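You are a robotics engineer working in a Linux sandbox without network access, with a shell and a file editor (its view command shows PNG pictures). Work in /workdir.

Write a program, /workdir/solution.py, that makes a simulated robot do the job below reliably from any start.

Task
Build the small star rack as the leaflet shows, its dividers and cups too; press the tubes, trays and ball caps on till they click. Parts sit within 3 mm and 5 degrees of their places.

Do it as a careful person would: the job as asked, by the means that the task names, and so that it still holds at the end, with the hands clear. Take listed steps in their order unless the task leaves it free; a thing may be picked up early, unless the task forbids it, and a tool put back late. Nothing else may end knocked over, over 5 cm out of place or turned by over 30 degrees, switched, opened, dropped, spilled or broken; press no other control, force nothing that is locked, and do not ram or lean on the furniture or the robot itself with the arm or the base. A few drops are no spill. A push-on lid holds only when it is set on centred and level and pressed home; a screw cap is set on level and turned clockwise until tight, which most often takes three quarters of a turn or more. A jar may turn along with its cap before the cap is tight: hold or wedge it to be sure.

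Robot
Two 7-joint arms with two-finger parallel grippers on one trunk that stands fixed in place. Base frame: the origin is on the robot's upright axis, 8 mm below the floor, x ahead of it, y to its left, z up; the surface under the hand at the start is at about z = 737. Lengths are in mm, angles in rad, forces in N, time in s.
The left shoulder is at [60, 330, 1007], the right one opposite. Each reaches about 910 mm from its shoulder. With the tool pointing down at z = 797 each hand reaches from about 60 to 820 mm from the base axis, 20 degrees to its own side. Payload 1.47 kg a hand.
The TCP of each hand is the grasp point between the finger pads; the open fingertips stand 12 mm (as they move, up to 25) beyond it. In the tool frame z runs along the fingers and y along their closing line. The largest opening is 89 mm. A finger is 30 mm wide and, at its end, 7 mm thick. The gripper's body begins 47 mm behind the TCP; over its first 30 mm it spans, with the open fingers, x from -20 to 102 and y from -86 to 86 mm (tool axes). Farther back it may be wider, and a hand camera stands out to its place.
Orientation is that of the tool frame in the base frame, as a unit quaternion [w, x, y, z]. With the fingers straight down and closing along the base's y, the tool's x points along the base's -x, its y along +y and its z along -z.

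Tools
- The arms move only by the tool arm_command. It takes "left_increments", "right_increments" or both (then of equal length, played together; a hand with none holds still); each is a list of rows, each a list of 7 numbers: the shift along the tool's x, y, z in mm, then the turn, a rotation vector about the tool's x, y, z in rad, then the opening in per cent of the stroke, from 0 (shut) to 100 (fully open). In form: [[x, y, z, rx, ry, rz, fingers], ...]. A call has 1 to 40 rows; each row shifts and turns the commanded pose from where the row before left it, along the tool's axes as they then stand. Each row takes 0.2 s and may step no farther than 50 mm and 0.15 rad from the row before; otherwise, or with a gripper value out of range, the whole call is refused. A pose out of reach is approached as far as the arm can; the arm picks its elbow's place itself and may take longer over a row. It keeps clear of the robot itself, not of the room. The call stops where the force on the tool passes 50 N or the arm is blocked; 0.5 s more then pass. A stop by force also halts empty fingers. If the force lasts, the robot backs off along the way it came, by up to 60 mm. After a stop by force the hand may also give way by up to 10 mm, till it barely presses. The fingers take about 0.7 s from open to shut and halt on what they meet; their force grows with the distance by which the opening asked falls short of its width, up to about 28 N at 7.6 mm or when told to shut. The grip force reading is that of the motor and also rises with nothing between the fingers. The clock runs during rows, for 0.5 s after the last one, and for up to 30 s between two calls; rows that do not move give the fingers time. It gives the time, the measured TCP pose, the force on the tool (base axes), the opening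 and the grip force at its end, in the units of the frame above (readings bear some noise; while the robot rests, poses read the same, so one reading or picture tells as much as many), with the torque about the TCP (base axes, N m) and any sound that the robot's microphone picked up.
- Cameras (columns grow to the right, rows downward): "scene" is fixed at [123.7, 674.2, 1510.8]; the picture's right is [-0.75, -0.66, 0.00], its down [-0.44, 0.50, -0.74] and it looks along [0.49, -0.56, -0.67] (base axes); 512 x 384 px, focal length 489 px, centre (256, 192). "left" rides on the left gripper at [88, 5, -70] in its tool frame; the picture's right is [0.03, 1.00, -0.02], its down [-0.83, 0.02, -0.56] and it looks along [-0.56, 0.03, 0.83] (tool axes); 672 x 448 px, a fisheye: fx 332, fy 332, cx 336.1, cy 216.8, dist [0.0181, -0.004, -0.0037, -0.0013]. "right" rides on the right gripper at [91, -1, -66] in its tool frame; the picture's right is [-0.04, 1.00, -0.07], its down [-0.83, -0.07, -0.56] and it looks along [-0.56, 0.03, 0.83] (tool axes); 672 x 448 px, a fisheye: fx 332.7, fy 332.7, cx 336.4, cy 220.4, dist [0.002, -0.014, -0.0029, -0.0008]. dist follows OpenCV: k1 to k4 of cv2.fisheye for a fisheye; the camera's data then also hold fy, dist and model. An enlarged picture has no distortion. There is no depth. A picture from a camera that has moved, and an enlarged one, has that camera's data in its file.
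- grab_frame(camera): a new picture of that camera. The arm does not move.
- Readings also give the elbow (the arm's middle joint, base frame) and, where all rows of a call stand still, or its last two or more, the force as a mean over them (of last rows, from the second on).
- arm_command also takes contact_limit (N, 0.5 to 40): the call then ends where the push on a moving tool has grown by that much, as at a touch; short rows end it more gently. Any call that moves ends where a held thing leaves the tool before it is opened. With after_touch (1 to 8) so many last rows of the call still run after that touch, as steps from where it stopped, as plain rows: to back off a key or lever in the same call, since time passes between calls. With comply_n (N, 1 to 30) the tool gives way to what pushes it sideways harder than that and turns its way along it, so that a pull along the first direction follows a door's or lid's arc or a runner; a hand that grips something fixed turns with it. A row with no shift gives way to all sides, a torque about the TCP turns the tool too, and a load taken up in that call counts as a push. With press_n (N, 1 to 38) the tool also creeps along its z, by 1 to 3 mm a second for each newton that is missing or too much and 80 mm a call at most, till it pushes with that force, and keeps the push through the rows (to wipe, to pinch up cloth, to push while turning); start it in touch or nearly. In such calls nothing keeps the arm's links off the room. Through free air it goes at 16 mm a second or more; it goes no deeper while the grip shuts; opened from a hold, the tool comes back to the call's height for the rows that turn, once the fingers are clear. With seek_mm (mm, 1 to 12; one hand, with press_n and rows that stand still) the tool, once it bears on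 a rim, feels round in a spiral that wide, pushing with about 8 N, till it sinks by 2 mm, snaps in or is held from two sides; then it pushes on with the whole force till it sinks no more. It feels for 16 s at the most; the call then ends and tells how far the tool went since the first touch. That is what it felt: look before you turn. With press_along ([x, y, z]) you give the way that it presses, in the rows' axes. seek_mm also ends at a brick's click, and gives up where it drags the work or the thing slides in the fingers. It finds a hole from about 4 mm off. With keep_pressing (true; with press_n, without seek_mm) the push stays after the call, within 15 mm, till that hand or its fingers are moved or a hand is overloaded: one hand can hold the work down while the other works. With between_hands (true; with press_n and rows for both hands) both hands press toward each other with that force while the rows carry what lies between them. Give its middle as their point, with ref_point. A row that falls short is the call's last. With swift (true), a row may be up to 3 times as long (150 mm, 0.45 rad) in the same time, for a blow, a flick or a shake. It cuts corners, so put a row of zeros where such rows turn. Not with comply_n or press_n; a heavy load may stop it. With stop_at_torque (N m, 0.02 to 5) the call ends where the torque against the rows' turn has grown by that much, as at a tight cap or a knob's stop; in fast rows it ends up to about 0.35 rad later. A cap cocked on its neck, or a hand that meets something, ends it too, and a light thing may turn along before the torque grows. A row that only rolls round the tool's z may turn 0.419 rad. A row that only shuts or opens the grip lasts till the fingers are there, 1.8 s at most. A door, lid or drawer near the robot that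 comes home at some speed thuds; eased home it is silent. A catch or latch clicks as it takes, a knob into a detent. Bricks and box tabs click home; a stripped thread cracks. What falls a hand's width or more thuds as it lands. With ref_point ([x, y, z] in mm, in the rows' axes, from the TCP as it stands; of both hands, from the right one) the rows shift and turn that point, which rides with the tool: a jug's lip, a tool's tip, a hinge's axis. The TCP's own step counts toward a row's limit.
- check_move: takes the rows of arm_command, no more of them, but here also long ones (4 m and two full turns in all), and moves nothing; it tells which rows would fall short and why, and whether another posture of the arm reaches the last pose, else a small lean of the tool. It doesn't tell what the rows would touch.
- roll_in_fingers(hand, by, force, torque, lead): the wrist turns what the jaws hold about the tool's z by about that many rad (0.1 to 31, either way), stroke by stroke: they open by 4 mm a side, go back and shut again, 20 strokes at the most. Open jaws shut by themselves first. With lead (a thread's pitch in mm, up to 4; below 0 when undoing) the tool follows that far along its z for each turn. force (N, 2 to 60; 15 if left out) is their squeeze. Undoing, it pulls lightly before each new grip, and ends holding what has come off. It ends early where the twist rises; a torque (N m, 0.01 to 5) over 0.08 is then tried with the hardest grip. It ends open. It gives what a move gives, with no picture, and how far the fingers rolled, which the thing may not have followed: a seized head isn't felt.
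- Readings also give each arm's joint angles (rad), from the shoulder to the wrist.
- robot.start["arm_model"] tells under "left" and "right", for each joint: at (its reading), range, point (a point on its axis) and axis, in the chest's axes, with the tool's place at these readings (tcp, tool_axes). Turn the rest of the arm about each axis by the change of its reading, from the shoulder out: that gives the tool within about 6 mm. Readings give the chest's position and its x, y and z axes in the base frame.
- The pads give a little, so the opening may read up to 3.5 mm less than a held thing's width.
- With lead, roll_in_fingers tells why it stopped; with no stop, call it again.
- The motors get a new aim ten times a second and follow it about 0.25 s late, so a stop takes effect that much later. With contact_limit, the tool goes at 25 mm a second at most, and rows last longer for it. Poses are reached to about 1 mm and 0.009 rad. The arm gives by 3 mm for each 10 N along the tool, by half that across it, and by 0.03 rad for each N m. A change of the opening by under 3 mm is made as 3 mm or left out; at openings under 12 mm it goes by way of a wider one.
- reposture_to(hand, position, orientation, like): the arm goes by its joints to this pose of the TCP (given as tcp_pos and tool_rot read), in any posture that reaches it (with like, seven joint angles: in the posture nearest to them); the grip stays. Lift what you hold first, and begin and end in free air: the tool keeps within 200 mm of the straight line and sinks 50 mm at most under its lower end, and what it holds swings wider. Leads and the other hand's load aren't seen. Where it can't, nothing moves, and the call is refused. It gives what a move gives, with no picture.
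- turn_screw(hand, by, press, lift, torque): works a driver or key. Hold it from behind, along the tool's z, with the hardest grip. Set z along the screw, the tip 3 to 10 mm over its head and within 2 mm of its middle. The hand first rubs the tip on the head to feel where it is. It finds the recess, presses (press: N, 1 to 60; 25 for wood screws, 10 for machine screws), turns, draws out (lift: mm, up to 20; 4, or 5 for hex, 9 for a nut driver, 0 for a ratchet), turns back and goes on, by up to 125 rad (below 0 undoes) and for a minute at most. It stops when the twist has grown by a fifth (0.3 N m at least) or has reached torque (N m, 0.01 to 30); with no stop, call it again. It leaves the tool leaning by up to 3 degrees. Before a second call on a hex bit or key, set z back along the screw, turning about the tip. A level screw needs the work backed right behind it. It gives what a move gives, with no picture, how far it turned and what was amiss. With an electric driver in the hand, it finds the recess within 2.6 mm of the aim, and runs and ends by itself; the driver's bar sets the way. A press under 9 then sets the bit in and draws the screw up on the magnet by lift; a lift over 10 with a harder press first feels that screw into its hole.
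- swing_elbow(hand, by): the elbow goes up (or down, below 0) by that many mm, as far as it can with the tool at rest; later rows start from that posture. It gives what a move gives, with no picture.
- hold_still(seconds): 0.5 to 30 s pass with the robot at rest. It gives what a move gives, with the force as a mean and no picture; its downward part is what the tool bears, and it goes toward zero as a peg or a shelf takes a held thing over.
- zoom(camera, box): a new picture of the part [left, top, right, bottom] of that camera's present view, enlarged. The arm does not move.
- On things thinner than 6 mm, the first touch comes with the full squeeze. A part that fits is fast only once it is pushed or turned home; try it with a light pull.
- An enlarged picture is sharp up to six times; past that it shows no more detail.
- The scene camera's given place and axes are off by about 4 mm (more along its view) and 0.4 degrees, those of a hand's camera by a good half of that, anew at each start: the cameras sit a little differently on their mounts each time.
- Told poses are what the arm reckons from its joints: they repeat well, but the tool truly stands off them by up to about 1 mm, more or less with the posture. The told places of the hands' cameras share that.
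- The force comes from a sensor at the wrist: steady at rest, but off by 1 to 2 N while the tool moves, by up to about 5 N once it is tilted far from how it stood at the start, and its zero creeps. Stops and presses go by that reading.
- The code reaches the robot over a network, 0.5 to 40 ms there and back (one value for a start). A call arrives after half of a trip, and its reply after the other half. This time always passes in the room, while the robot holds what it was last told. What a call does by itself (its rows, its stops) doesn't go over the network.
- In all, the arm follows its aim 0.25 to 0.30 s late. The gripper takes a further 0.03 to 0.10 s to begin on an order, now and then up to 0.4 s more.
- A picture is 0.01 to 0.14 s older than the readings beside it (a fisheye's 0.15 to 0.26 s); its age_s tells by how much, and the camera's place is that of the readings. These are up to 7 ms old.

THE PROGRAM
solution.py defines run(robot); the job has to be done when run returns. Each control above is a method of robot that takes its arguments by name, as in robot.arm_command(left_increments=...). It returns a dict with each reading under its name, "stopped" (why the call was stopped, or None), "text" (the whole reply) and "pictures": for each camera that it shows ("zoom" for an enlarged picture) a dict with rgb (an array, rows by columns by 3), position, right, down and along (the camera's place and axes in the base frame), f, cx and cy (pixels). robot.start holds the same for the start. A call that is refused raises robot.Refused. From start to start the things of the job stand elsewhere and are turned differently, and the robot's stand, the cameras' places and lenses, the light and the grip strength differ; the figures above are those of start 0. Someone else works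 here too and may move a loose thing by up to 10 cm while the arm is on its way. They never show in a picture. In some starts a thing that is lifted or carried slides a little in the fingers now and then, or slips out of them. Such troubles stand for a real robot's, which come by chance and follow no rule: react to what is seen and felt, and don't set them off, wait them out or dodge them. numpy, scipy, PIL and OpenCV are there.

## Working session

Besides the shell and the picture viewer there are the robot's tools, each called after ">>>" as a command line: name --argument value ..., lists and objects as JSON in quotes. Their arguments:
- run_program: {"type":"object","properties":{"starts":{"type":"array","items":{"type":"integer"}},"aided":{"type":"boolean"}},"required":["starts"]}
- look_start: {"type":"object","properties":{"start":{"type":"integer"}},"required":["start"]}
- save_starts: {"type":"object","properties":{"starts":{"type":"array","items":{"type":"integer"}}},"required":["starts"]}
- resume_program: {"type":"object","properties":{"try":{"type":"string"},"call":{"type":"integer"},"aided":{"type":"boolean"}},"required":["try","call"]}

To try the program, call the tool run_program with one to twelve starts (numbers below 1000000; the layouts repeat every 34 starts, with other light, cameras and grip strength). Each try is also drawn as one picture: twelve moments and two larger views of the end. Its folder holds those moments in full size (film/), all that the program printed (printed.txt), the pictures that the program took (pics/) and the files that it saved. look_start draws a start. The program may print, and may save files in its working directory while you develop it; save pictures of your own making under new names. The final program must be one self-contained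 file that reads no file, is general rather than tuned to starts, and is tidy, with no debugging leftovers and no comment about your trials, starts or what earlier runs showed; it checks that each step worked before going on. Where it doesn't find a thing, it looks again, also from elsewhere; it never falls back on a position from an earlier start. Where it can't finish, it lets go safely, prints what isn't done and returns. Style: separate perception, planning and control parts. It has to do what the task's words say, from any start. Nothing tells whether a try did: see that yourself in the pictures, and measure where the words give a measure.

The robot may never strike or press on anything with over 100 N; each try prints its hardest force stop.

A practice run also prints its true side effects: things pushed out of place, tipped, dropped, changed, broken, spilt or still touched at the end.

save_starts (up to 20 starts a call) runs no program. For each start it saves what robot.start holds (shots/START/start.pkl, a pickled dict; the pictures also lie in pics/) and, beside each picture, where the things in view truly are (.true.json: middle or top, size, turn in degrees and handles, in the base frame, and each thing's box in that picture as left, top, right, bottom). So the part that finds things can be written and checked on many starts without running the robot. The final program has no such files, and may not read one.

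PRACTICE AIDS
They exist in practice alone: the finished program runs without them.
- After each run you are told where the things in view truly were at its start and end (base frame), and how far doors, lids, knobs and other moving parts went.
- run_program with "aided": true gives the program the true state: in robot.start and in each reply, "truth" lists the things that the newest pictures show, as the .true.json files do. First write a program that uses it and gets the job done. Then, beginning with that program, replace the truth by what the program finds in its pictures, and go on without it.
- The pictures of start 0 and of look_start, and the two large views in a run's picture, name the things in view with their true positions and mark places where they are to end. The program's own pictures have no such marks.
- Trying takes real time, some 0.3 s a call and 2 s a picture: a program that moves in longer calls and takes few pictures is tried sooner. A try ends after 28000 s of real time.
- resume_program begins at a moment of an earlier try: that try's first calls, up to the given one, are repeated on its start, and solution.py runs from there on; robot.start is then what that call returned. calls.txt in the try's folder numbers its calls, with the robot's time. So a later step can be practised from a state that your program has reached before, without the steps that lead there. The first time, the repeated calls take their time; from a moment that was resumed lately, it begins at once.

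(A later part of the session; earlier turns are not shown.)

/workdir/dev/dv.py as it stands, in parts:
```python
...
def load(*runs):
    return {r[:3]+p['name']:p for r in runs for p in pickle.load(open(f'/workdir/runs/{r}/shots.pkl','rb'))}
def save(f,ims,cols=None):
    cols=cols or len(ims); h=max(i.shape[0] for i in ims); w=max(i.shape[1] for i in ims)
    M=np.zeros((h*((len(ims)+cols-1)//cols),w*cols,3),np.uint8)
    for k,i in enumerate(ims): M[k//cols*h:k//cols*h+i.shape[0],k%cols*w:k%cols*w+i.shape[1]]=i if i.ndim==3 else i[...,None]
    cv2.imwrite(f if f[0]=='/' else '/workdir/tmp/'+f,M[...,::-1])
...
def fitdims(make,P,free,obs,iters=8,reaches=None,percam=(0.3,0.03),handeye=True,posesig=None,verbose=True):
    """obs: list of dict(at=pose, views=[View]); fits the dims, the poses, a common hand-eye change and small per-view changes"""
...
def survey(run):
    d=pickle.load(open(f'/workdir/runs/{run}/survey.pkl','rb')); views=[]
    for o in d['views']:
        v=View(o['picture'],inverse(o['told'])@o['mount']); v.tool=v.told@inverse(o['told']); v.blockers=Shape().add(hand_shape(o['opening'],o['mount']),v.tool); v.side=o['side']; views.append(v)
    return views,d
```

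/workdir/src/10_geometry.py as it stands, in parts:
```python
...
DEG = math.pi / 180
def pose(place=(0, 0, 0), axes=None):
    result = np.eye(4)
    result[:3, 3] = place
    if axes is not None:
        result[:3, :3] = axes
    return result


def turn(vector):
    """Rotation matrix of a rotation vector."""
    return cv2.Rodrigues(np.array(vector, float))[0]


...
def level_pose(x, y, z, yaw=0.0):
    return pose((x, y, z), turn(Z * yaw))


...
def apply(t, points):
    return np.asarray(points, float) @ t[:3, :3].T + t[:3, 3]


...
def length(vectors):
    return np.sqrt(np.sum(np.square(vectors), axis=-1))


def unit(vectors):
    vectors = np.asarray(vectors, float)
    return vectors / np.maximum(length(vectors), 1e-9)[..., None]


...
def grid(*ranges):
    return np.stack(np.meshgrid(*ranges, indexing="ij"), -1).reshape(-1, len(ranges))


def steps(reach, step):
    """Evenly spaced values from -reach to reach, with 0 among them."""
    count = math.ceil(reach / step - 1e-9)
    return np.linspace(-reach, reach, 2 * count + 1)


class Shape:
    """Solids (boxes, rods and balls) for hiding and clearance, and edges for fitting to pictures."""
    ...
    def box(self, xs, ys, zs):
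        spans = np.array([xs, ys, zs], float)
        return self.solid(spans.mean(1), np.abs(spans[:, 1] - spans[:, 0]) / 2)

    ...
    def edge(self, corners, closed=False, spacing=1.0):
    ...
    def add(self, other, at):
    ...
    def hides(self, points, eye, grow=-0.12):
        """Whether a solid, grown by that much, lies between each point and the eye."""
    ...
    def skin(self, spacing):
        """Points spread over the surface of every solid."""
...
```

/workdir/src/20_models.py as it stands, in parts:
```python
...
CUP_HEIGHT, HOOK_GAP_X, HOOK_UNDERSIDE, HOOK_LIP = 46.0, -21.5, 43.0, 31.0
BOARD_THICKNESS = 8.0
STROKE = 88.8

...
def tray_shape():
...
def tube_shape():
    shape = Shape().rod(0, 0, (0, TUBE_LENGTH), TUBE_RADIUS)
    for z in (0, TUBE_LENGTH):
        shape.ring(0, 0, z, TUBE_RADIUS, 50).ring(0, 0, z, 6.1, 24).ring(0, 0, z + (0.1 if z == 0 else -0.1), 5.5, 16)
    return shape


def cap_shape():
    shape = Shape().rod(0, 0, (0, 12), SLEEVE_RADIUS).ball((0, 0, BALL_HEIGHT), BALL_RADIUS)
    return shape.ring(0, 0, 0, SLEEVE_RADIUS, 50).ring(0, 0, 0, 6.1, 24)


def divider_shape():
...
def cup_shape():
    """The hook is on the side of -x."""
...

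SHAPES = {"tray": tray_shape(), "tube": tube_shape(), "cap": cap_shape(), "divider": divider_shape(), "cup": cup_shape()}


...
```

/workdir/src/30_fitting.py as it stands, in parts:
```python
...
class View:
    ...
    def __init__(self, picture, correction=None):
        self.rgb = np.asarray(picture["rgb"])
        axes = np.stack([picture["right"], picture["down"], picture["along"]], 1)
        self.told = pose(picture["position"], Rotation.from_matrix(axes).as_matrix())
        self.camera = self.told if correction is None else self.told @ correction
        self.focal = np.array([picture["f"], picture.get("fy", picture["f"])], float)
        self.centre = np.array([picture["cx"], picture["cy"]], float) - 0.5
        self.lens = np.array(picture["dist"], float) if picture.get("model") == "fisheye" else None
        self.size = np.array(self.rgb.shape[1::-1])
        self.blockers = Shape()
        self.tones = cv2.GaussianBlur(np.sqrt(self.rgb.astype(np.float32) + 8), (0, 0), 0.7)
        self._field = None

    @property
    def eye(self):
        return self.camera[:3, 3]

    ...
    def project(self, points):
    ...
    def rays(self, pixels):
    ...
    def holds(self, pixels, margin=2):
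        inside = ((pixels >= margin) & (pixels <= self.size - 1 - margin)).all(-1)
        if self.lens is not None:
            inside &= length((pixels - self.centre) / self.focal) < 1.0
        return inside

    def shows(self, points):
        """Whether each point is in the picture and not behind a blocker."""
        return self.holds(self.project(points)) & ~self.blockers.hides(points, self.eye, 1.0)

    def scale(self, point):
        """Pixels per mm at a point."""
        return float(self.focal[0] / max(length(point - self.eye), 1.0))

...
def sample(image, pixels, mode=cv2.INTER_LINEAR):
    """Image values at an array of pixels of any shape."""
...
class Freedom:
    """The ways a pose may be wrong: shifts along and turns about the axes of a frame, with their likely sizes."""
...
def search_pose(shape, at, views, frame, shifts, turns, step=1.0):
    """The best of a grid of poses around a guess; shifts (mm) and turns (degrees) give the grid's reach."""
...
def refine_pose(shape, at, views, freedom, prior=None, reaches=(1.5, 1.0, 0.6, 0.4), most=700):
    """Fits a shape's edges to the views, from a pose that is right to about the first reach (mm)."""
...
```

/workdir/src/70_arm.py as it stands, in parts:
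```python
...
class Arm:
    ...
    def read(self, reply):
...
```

View /workdir/tmp/a.png

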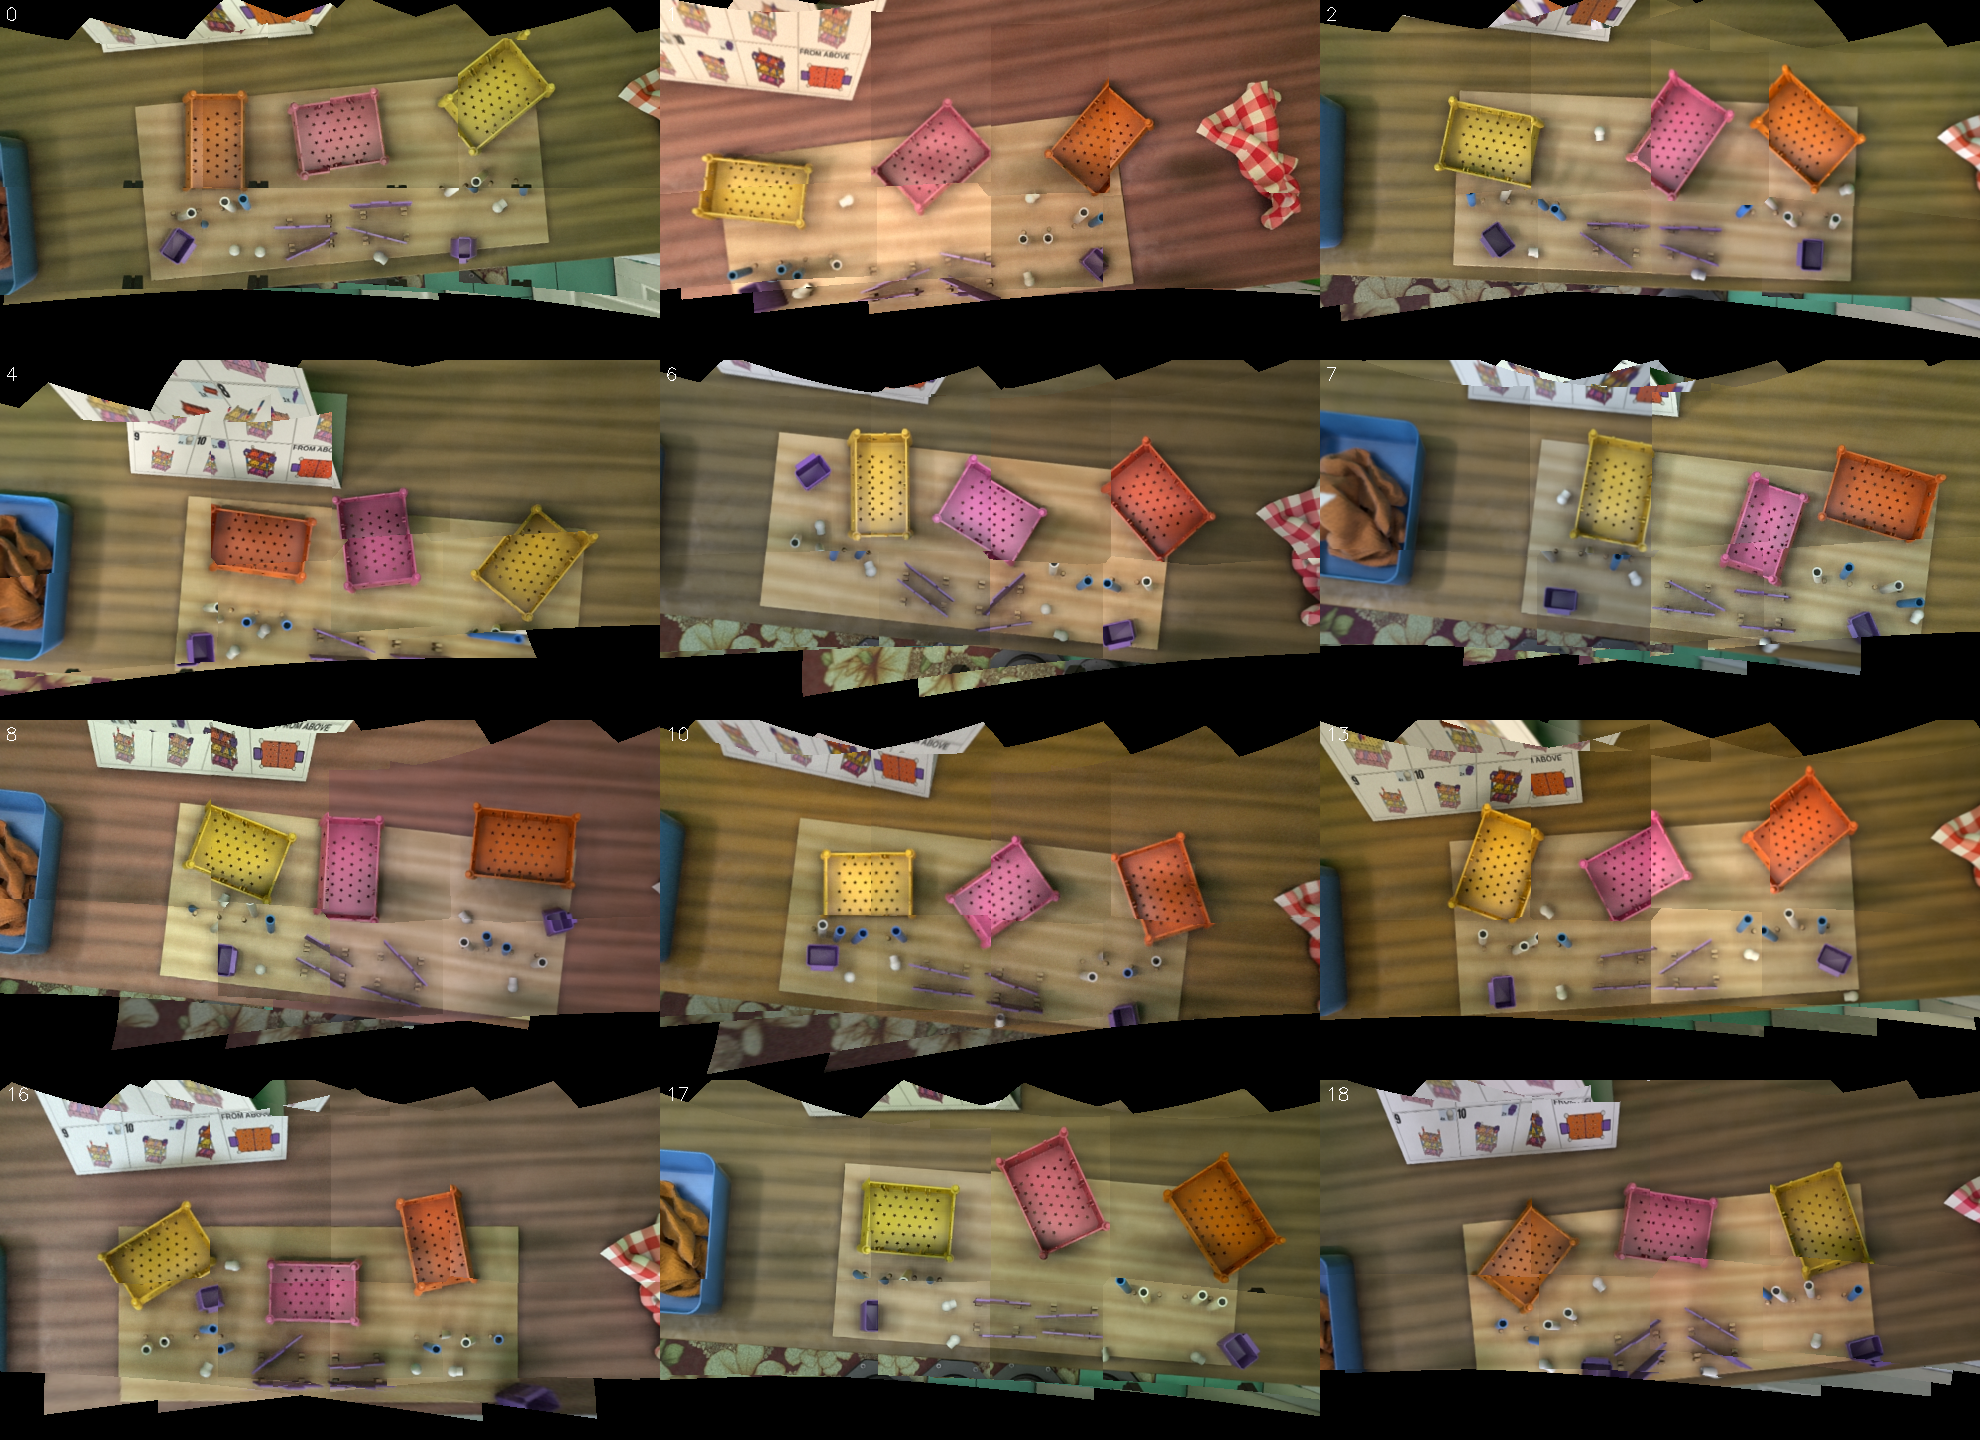

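```bash
cd /workdir; cat > dev/t_board.py <<'E'
exec(open('/workdir/dev/dv.py').read())
RUNS=['009_start0']+[f'010_start{k}' for k in (1,2,4,6,7,8,10,13,16,17,18,19)]
def board(P):
    s=Shape().box((-P['a'],P['a']),(-P['b'],P['b']),(-P['h'],0))
    for z in (0,-P['h']):
        c=np.array([(P['a'],P['b'],z),(-P['a'],P['b'],z),(-P['a'],-P['b'],z),(P['a'],-P['b'],z)])
        for k in range(4):
            sh=(np.arange(100)+.5)/100; s.points=np.vstack([s.points,c[k]+sh[:,None]*(c[(k+1)%4]-c[k])]); s.tangents=np.vstack([s.tangents,np.tile(unit(c[(k+1)%4]-c[k]),(100,1))])
    return s
for run in RUNS[:6]:
    t0=time.time(); views,d=survey(run); ztrue=[t for t in d['truth'] if 'tube' in t['name']][0]['foot_top_z'][0]
    xs,ys=np.arange(120,920,4.),np.arange(-720,720,4.); P=grid(xs,ys,[737.]).reshape(len(xs),len(ys),3); G=np.zeros(P.shape[:2]+(2,),np.float32); W=np.full(P.shape[:2],.05)
    for v in views:
        u=v.project(P); w=v.shows(P.reshape(-1,3)).reshape(P.shape[:2]).astype(np.float32); w=cv2.erode(w,np.ones((5,5)))*((v.eye[2]-737)/length(P-v.eye))**4
        g=cv2.GaussianBlur(np.log(sample(v.tones,u)).mean(-1),(0,0),1); g=np.stack(np.gradient(g),-1); G+=g/(length(g)+.01)[...,None]*w[...,None]; W+=w
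    G/=W[...,None]; G=cv2.GaussianBlur(G.astype(np.float32),(0,0),1); best=(0,)
    sh=board(dict(a=175,b=400,h=8)); pts=sh.points[:400:2]; nrm=np.cross(Z,sh.tangents[:400:2]); C=grid(np.arange(340,700,4.),np.arange(-220,220,4.))
    for yaw in steps(14,1)*DEG:
        R=turn(Z*yaw); q=(C[:,None]+(pts@R.T)[:,:2]-(xs[0],ys[0]))/4; s=sample(G,q[...,::-1]).reshape(len(C),-1)@(nrm@R.T)[:,:2].ravel()/len(pts)
        if s.max()>best[0]: best=(s.max(),C[s.argmax()],yaw)
    at=level_pose(*best[1],737,best[2]); t1=time.time()-t0
    at=search_pose(sh,at,views,at,(5,5,12),(0,0,.7),2)
    Pm,_,_=fitdims(board,dict(a=175,b=400,h=8),['a','b','h'],[o:=dict(at=at,views=views)],reaches=[6,5,4,3,2,2,1.5,1.5],verbose=False,posesig=[5,5,5,.0001,.0001,.1])
    print(run,round(best[0],2),best[1],round(best[2]/DEG),o['at'][:3,3],ztrue,{k:round(x,1) for k,x in Pm.items()},round(t1,1))
E
python dev/t_board.py
```

```text
009_start0 0.56 [548. -24.] 6 [552.7  -22.85 744.32] 745.0 {'a': np.float64(174.8), 'b': np.float64(399.4), 'h': np.float64(7.4)} 3.2
010_start1 0.46 [456. 132.] 7 [457.06 133.42 729.95] 730.0 {'a': np.float64(174.6), 'b': np.float64(399.4), 'h': np.float64(1.5)} 3.2
010_start2 0.57 [528.  -8.] -2 [530.96  -8.39 738.91] 739.0 {'a': np.float64(174.9), 'b': np.float64(398.8), 'h': np.float64(8.0)} 3.2
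010_start4 0.49 [ 420. -100.] -5 [420.54 -99.95 738.77] 742.0 {'a': np.float64(174.8), 'b': np.float64(399.3), 'h': np.float64(2.8)} 3.3
010_start6 0.62 [536.  44.] -6 [537.03  44.95 733.3 ] 734.0 {'a': np.float64(174.7), 'b': np.float64(400.1), 'h': np.float64(8.0)} 3.2
010_start7 0.52 [ 524. -160.] -6 [ 523.45 -156.17  741.08] 743.0 {'a': np.float64(175.1), 'b': np.float64(400.5), 'h': np.float64(0.1)} 3.0
```

```bash
cd /workdir; python - <<'E'
p='/workdir/src/20_models.py'; s=open(p).read()
s=s.replace('BOARD_THICKNESS = 8.0\n','BOARD_HALF, BOARD_THICKNESS, BOARD_GUESS = np.array((175.0, 400.0)), 8.0, 737.0\n')
s=s.replace('''SHAPES = {"tray": tray_shape(), "tube": tube_shape(), "cap": cap_shape(), "divider": divider_shape(), "cup": cup_shape()}
''','''def board_shape():
    """The board that the kit lies on; its origin is the middle of its top."""
    a, b = BOARD_HALF
    shape = Shape().box((-a, a), (-b, b), (-BOARD_THICKNESS, 0))
    return shape.edge([(a, b, 0), (-a, b, 0), (-a, -b, 0), (a, -b, 0)], True, 5.0)


SHAPES = {"tray": tray_shape(), "tube": tube_shape(), "cap": cap_shape(), "divider": divider_shape(), "cup": cup_shape()}
BOARD = board_shape()
''')
open(p,'w').write(s)
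p='/workdir/src/30_fitting.py'; s=open(p).read()
s=s.replace('''        self._field = None

    @property''','''        self._field = self._open = None

    @property''')
s=s.replace('''    def scale(self, point):''','''    def open_pixels(self):
        """1 where the picture shows the room and not a blocker, else 0."""
        if self._open is None:
            pixels = grid(np.arange(2, self.size[1], 4), np.arange(2, self.size[0], 4))[:, ::-1]
            free = self.holds(pixels) & ~self.blockers.hides(self.eye + 200 * self.rays(pixels), self.eye, 1.5)
            free = cv2.erode(free.reshape(-1, (self.size[0] + 1) // 4).astype(np.float32), np.ones((3, 3)))
            self._open = cv2.resize(free, tuple(self.size))
        return self._open

    def scale(self, point):''')
open(p,'w').write(s)
E
cat > src/35_finding.py <<'E'
# ======================================================================================
# PERCEPTION: finding the board and the parts in pictures from above
# ======================================================================================

def trust(view, points, pixels):
    """How much a view counts at each point: most from nearby and from straight above."""
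    way = view.eye - points
    return sample(view.open_pixels(), pixels) * (np.maximum(way[..., 2], 0) * 300 / np.sum(way * way, -1)) ** 2


def find_board(views):
    """The board's pose, from the rim of its top, which is lighter than the table."""
    xs, ys = np.arange(100, 940, 4.0), np.arange(-740, 740, 4.0)
    points = grid(xs, ys, [BOARD_GUESS]).reshape(len(xs), len(ys), 3)
    rise, total = np.zeros((len(xs), len(ys), 2), np.float32), 0.03
    for view in views:
        pixels = view.project(points)
        weight = cv2.erode(trust(view, points, pixels), np.ones((5, 5)))[..., None]
        slope = np.stack(np.gradient(cv2.GaussianBlur(np.log(sample(view.tones, pixels)).mean(-1), (0, 0), 1)), -1)
        rise, total = rise + weight * slope / (length(slope)[..., None] + 0.01), total + weight
    rise = cv2.GaussianBlur((rise / total).astype(np.float32), (0, 0), 1)
    centres = grid(np.arange(320, 720, 4.0), np.arange(-260, 260, 4.0))
    rim, inward = BOARD.points[::2], np.cross(Z, BOARD.tangents[::2])
    best = (-np.inf, None)
    for yaw in steps(16, 1) * DEG:
        axes = turn(Z * yaw)
        cells = (centres[:, None] + (rim @ axes.T)[:, :2] - (xs[0], ys[0])) / 4
        score = sample(rise, cells[..., ::-1]).reshape(len(centres), -1) @ (inward @ axes.T)[:, :2].ravel()
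        best = max(best, (score.max(), level_pose(*centres[score.argmax()], BOARD_GUESS, yaw)), key=lambda pair: pair[0])
    at = search_pose(BOARD, best[1], views, best[1], (6, 6, 16), (0, 0, 0.8), 2.0)
    return refine_pose(BOARD, at, views, Freedom(at, [4, 4, 4], [0, 0, 1]), reaches=(4, 3, 2, 1.5))


E
cat > dev/t_col.py <<'E'
exec(open('/workdir/dev/dv.py').read())
RUNS=['009_start0']+[f'010_start{k}' for k in (1,2,4,6,7,8,10,13,16,17,18,19)]
data={}; boards={}
for run in RUNS:
    t0=time.time(); views,d=survey(run); ztrue=[t for t in d['truth'] if 'tube' in t['name']][0]['foot_top_z'][0]
    f=find_board(views); print(run,f.at[:3,3],ztrue,round(f.support,2),round(time.time()-t0,1)); boards[run]=f.at
    items=[]
    for t in d['truth']:
        kind=t['name'].split()[-1]; at=level_pose(*t['centre'][:2],t['centre'][2]-t['size'][2]/2,t['yaw']*DEG)
        if kind=='cup': at=at@pose((3.8,0,0))
        items.append((t['name'].split()[0],SHAPES[kind],at))
    world=Shape()
    for c,s,at in items: world.add(s,at)
    for v in views:
        B=apply(f.at,grid(np.arange(-170,170,6),np.arange(-395,395,6),[0])); B=B[length(B-v.eye)<520]; B=B[v.shows(B)]; lg=np.log(cv2.GaussianBlur(v.rgb.astype(np.float32),(0,0),.8)+6); col=sample(lg,v.project(B)); free=~world.hides(B,v.eye,3)
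        ref=np.median(col,0); data.setdefault('board',[]).append(col[free][::5]-ref)
        T=apply(f.at,grid(np.arange(-170,250,9),np.r_[-480:-410:6,410:480:6],[-8])); T=T[length(T-v.eye)<520]; T=T[v.shows(T)]; T=T[~world.hides(T,v.eye,3)]
        if len(T): data.setdefault('table',[]).append(sample(lg,v.project(T))-ref)
        for c,s,at in items:
            if length(at[:3,3]-v.eye)>520: continue
            P=apply(at,s.skin(4)); P=P[np.random.permutation(len(P))[:300]]; P=P[v.shows(P)]; P=P[~world.hides(P,v.eye,-.6)]
            ray=unit(P-v.eye); sh=Shape().add(s,at); ok=np.ones(len(P),bool)
            for a in (X,Y,-X,-Y): ok&=sh.hides(P+ray*80+a*3,v.eye,0)
            if ok.any(): data.setdefault(c,[]).append(sample(lg,v.project(P[ok]))-ref)
pickle.dump((data,boards),open('/workdir/tmp/col.pkl','wb'))
ims=[]
for mode in (0,1):
  im=np.zeros((700,900,3),np.uint8)
  for c,rgb in dict(table=(110,70,30),pink=(255,120,200),yellow=(255,255,0),orange=(255,120,0),blue=(40,120,255),purple=(160,60,255),white=(255,255,255),board=(0,200,0)).items():
    A=np.vstack(data[c]); A=A[np.random.permutation(len(A))[:5000]]; u=A[:,0]-A[:,1]; w=A[:,2]-A[:,1]; L=A.mean(1)
    px=np.c_[450+w*200,350-(u if mode==0 else L)*200].astype(int).clip(0,(899,699)); im[px[:,1],px[:,0]]=rgb
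    if mode: print(c,len(A),np.percentile(u,[3,50,97]),np.percentile(w,[3,50,97]),np.percentile(L,[3,50,97]))
  for k in range(-4,5): cv2.line(im,(450+k*100,0),(450+k*100,8),(255,255,255)); cv2.line(im,(0,350+k*100),(8,350+k*100),(255,255,255))
  ims.append(im)
save('a.png',ims)
E
python dev/t_col.py
```

```text
009_start0 [551.33 -23.46 743.7 ] 745.0 0.8 3.5
010_start1 [457.27 132.39 728.52] 730.0 0.61 3.3
010_start2 [528.7  -10.52 737.91] 739.0 0.68 3.6
010_start4 [ 420.74 -100.62  739.49] 742.0 0.64 3.4
010_start6 [538.73  44.48 732.69] 734.0 0.77 3.2
010_start7 [ 524.05 -159.51  741.18] 743.0 0.65 3.2
010_start8 [515.64 -76.33 735.36] 738.0 0.75 3.2
010_start10 [485.55   5.28 740.39] 743.0 0.68 3.2
010_start13 [509.48  -8.58 731.61] 733.0 0.72 3.3
010_start16 [432.39  23.56 728.64] 729.0 0.75 3.2
010_start17 [532.84 -96.51 735.85] 738.0 0.6 3.3
010_start18 [478.62 -39.49 737.13] 738.0 0.68 3.3
010_start19 [591.84   7.4  738.26] 740.0 0.71 3.3
table 5000 [-0.24 -0.03  0.15] [-0.52 -0.07  0.23] [-0.69 -0.32  0.07]
pink 5000 [0.2  0.47 0.85] [0.16 0.49 0.8 ] [-0.91 -0.16  0.28]
yellow 5000 [-0.1   0.02  0.17] [-1.82 -0.75 -0.23] [-1.05 -0.26  0.25]
orange 4790 [0.18 0.46 0.78] [-1.73 -0.55 -0.  ] [-1.36 -0.49 -0.01]
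blue 5000 [-1.12 -0.51 -0.22] [0.13 0.48 0.85] [-1.42 -0.51 -0.02]
purple 5000 [-0.09  0.05  0.19] [0.13 0.52 1.01] [-1.28 -0.62  0.07]
white 5000 [-0.33 -0.16 -0.05] [-0.27  0.11  0.32] [-0.82 -0.09  0.44]
board 5000 [-0.18 -0.06  0.02] [-0.12 -0.02  0.13] [-0.4   0.04  0.26]
```

View /workdir/tmp/a.png

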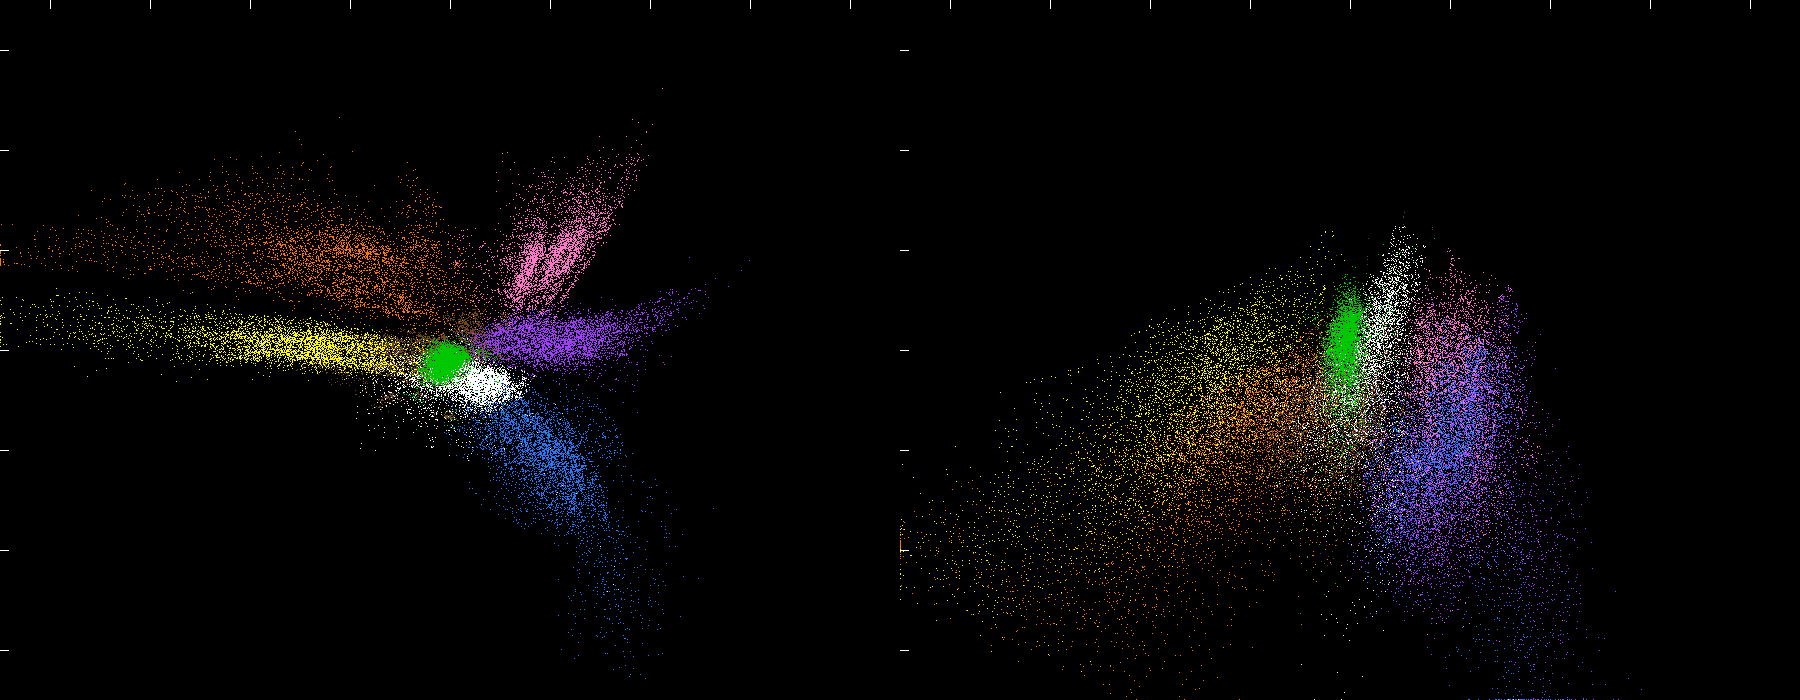

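```bash
cd /workdir; cat > dev/t_white.py <<'E'
exec(open('/workdir/dev/dv.py').read())
data,boards=pickle.load(open('/workdir/tmp/col.pkl','rb')); ims=[]
for run,k in (('010_start1',0),('010_start7',3),('010_start8',3),('010_start17',7),('010_start6',0),('010_start13',4)):
    views,d=survey(run); v=views[k]
    lg=np.log(cv2.GaussianBlur(v.rgb.astype(np.float32),(0,0),.9)+6)
    B=apply(boards[run],grid(np.arange(-170,170,6),np.arange(-395,395,6),[0])); B=B[length(B-v.eye)<520]; B=B[v.shows(B)]; col=sample(lg,v.project(B)); ref=np.median(col,0)
    for _ in range(3):
        e=col-ref; e-=e.mean(1,keepdims=True); ref=np.median(col[length(e)<np.median(length(e))*1.2],0)
    bg=np.log(cv2.medianBlur(v.rgb,41).astype(np.float32)+6)
    def wh(e): return e[...,2]-e[...,0]*.8-e[...,1]*.2+.35*e.mean(-1)
    e=lg-ref; gate=(e[...,0]-e[...,1]<0.02)&(e[...,0]-e[...,1]>-.42)&(e.mean(-1)>-.6)
    w1=wh(e)*gate; w2=np.minimum(wh(lg-bg),wh(e)+.1)*gate
    ims+=[v.rgb[:300],(np.clip(w1/.4,0,1)*255).astype(np.uint8)[:300],(np.clip(w2/.4,0,1)*255).astype(np.uint8)[:300]]
save('a.png',ims,3)
E
python dev/t_white.py
```

```text
(no output)
```

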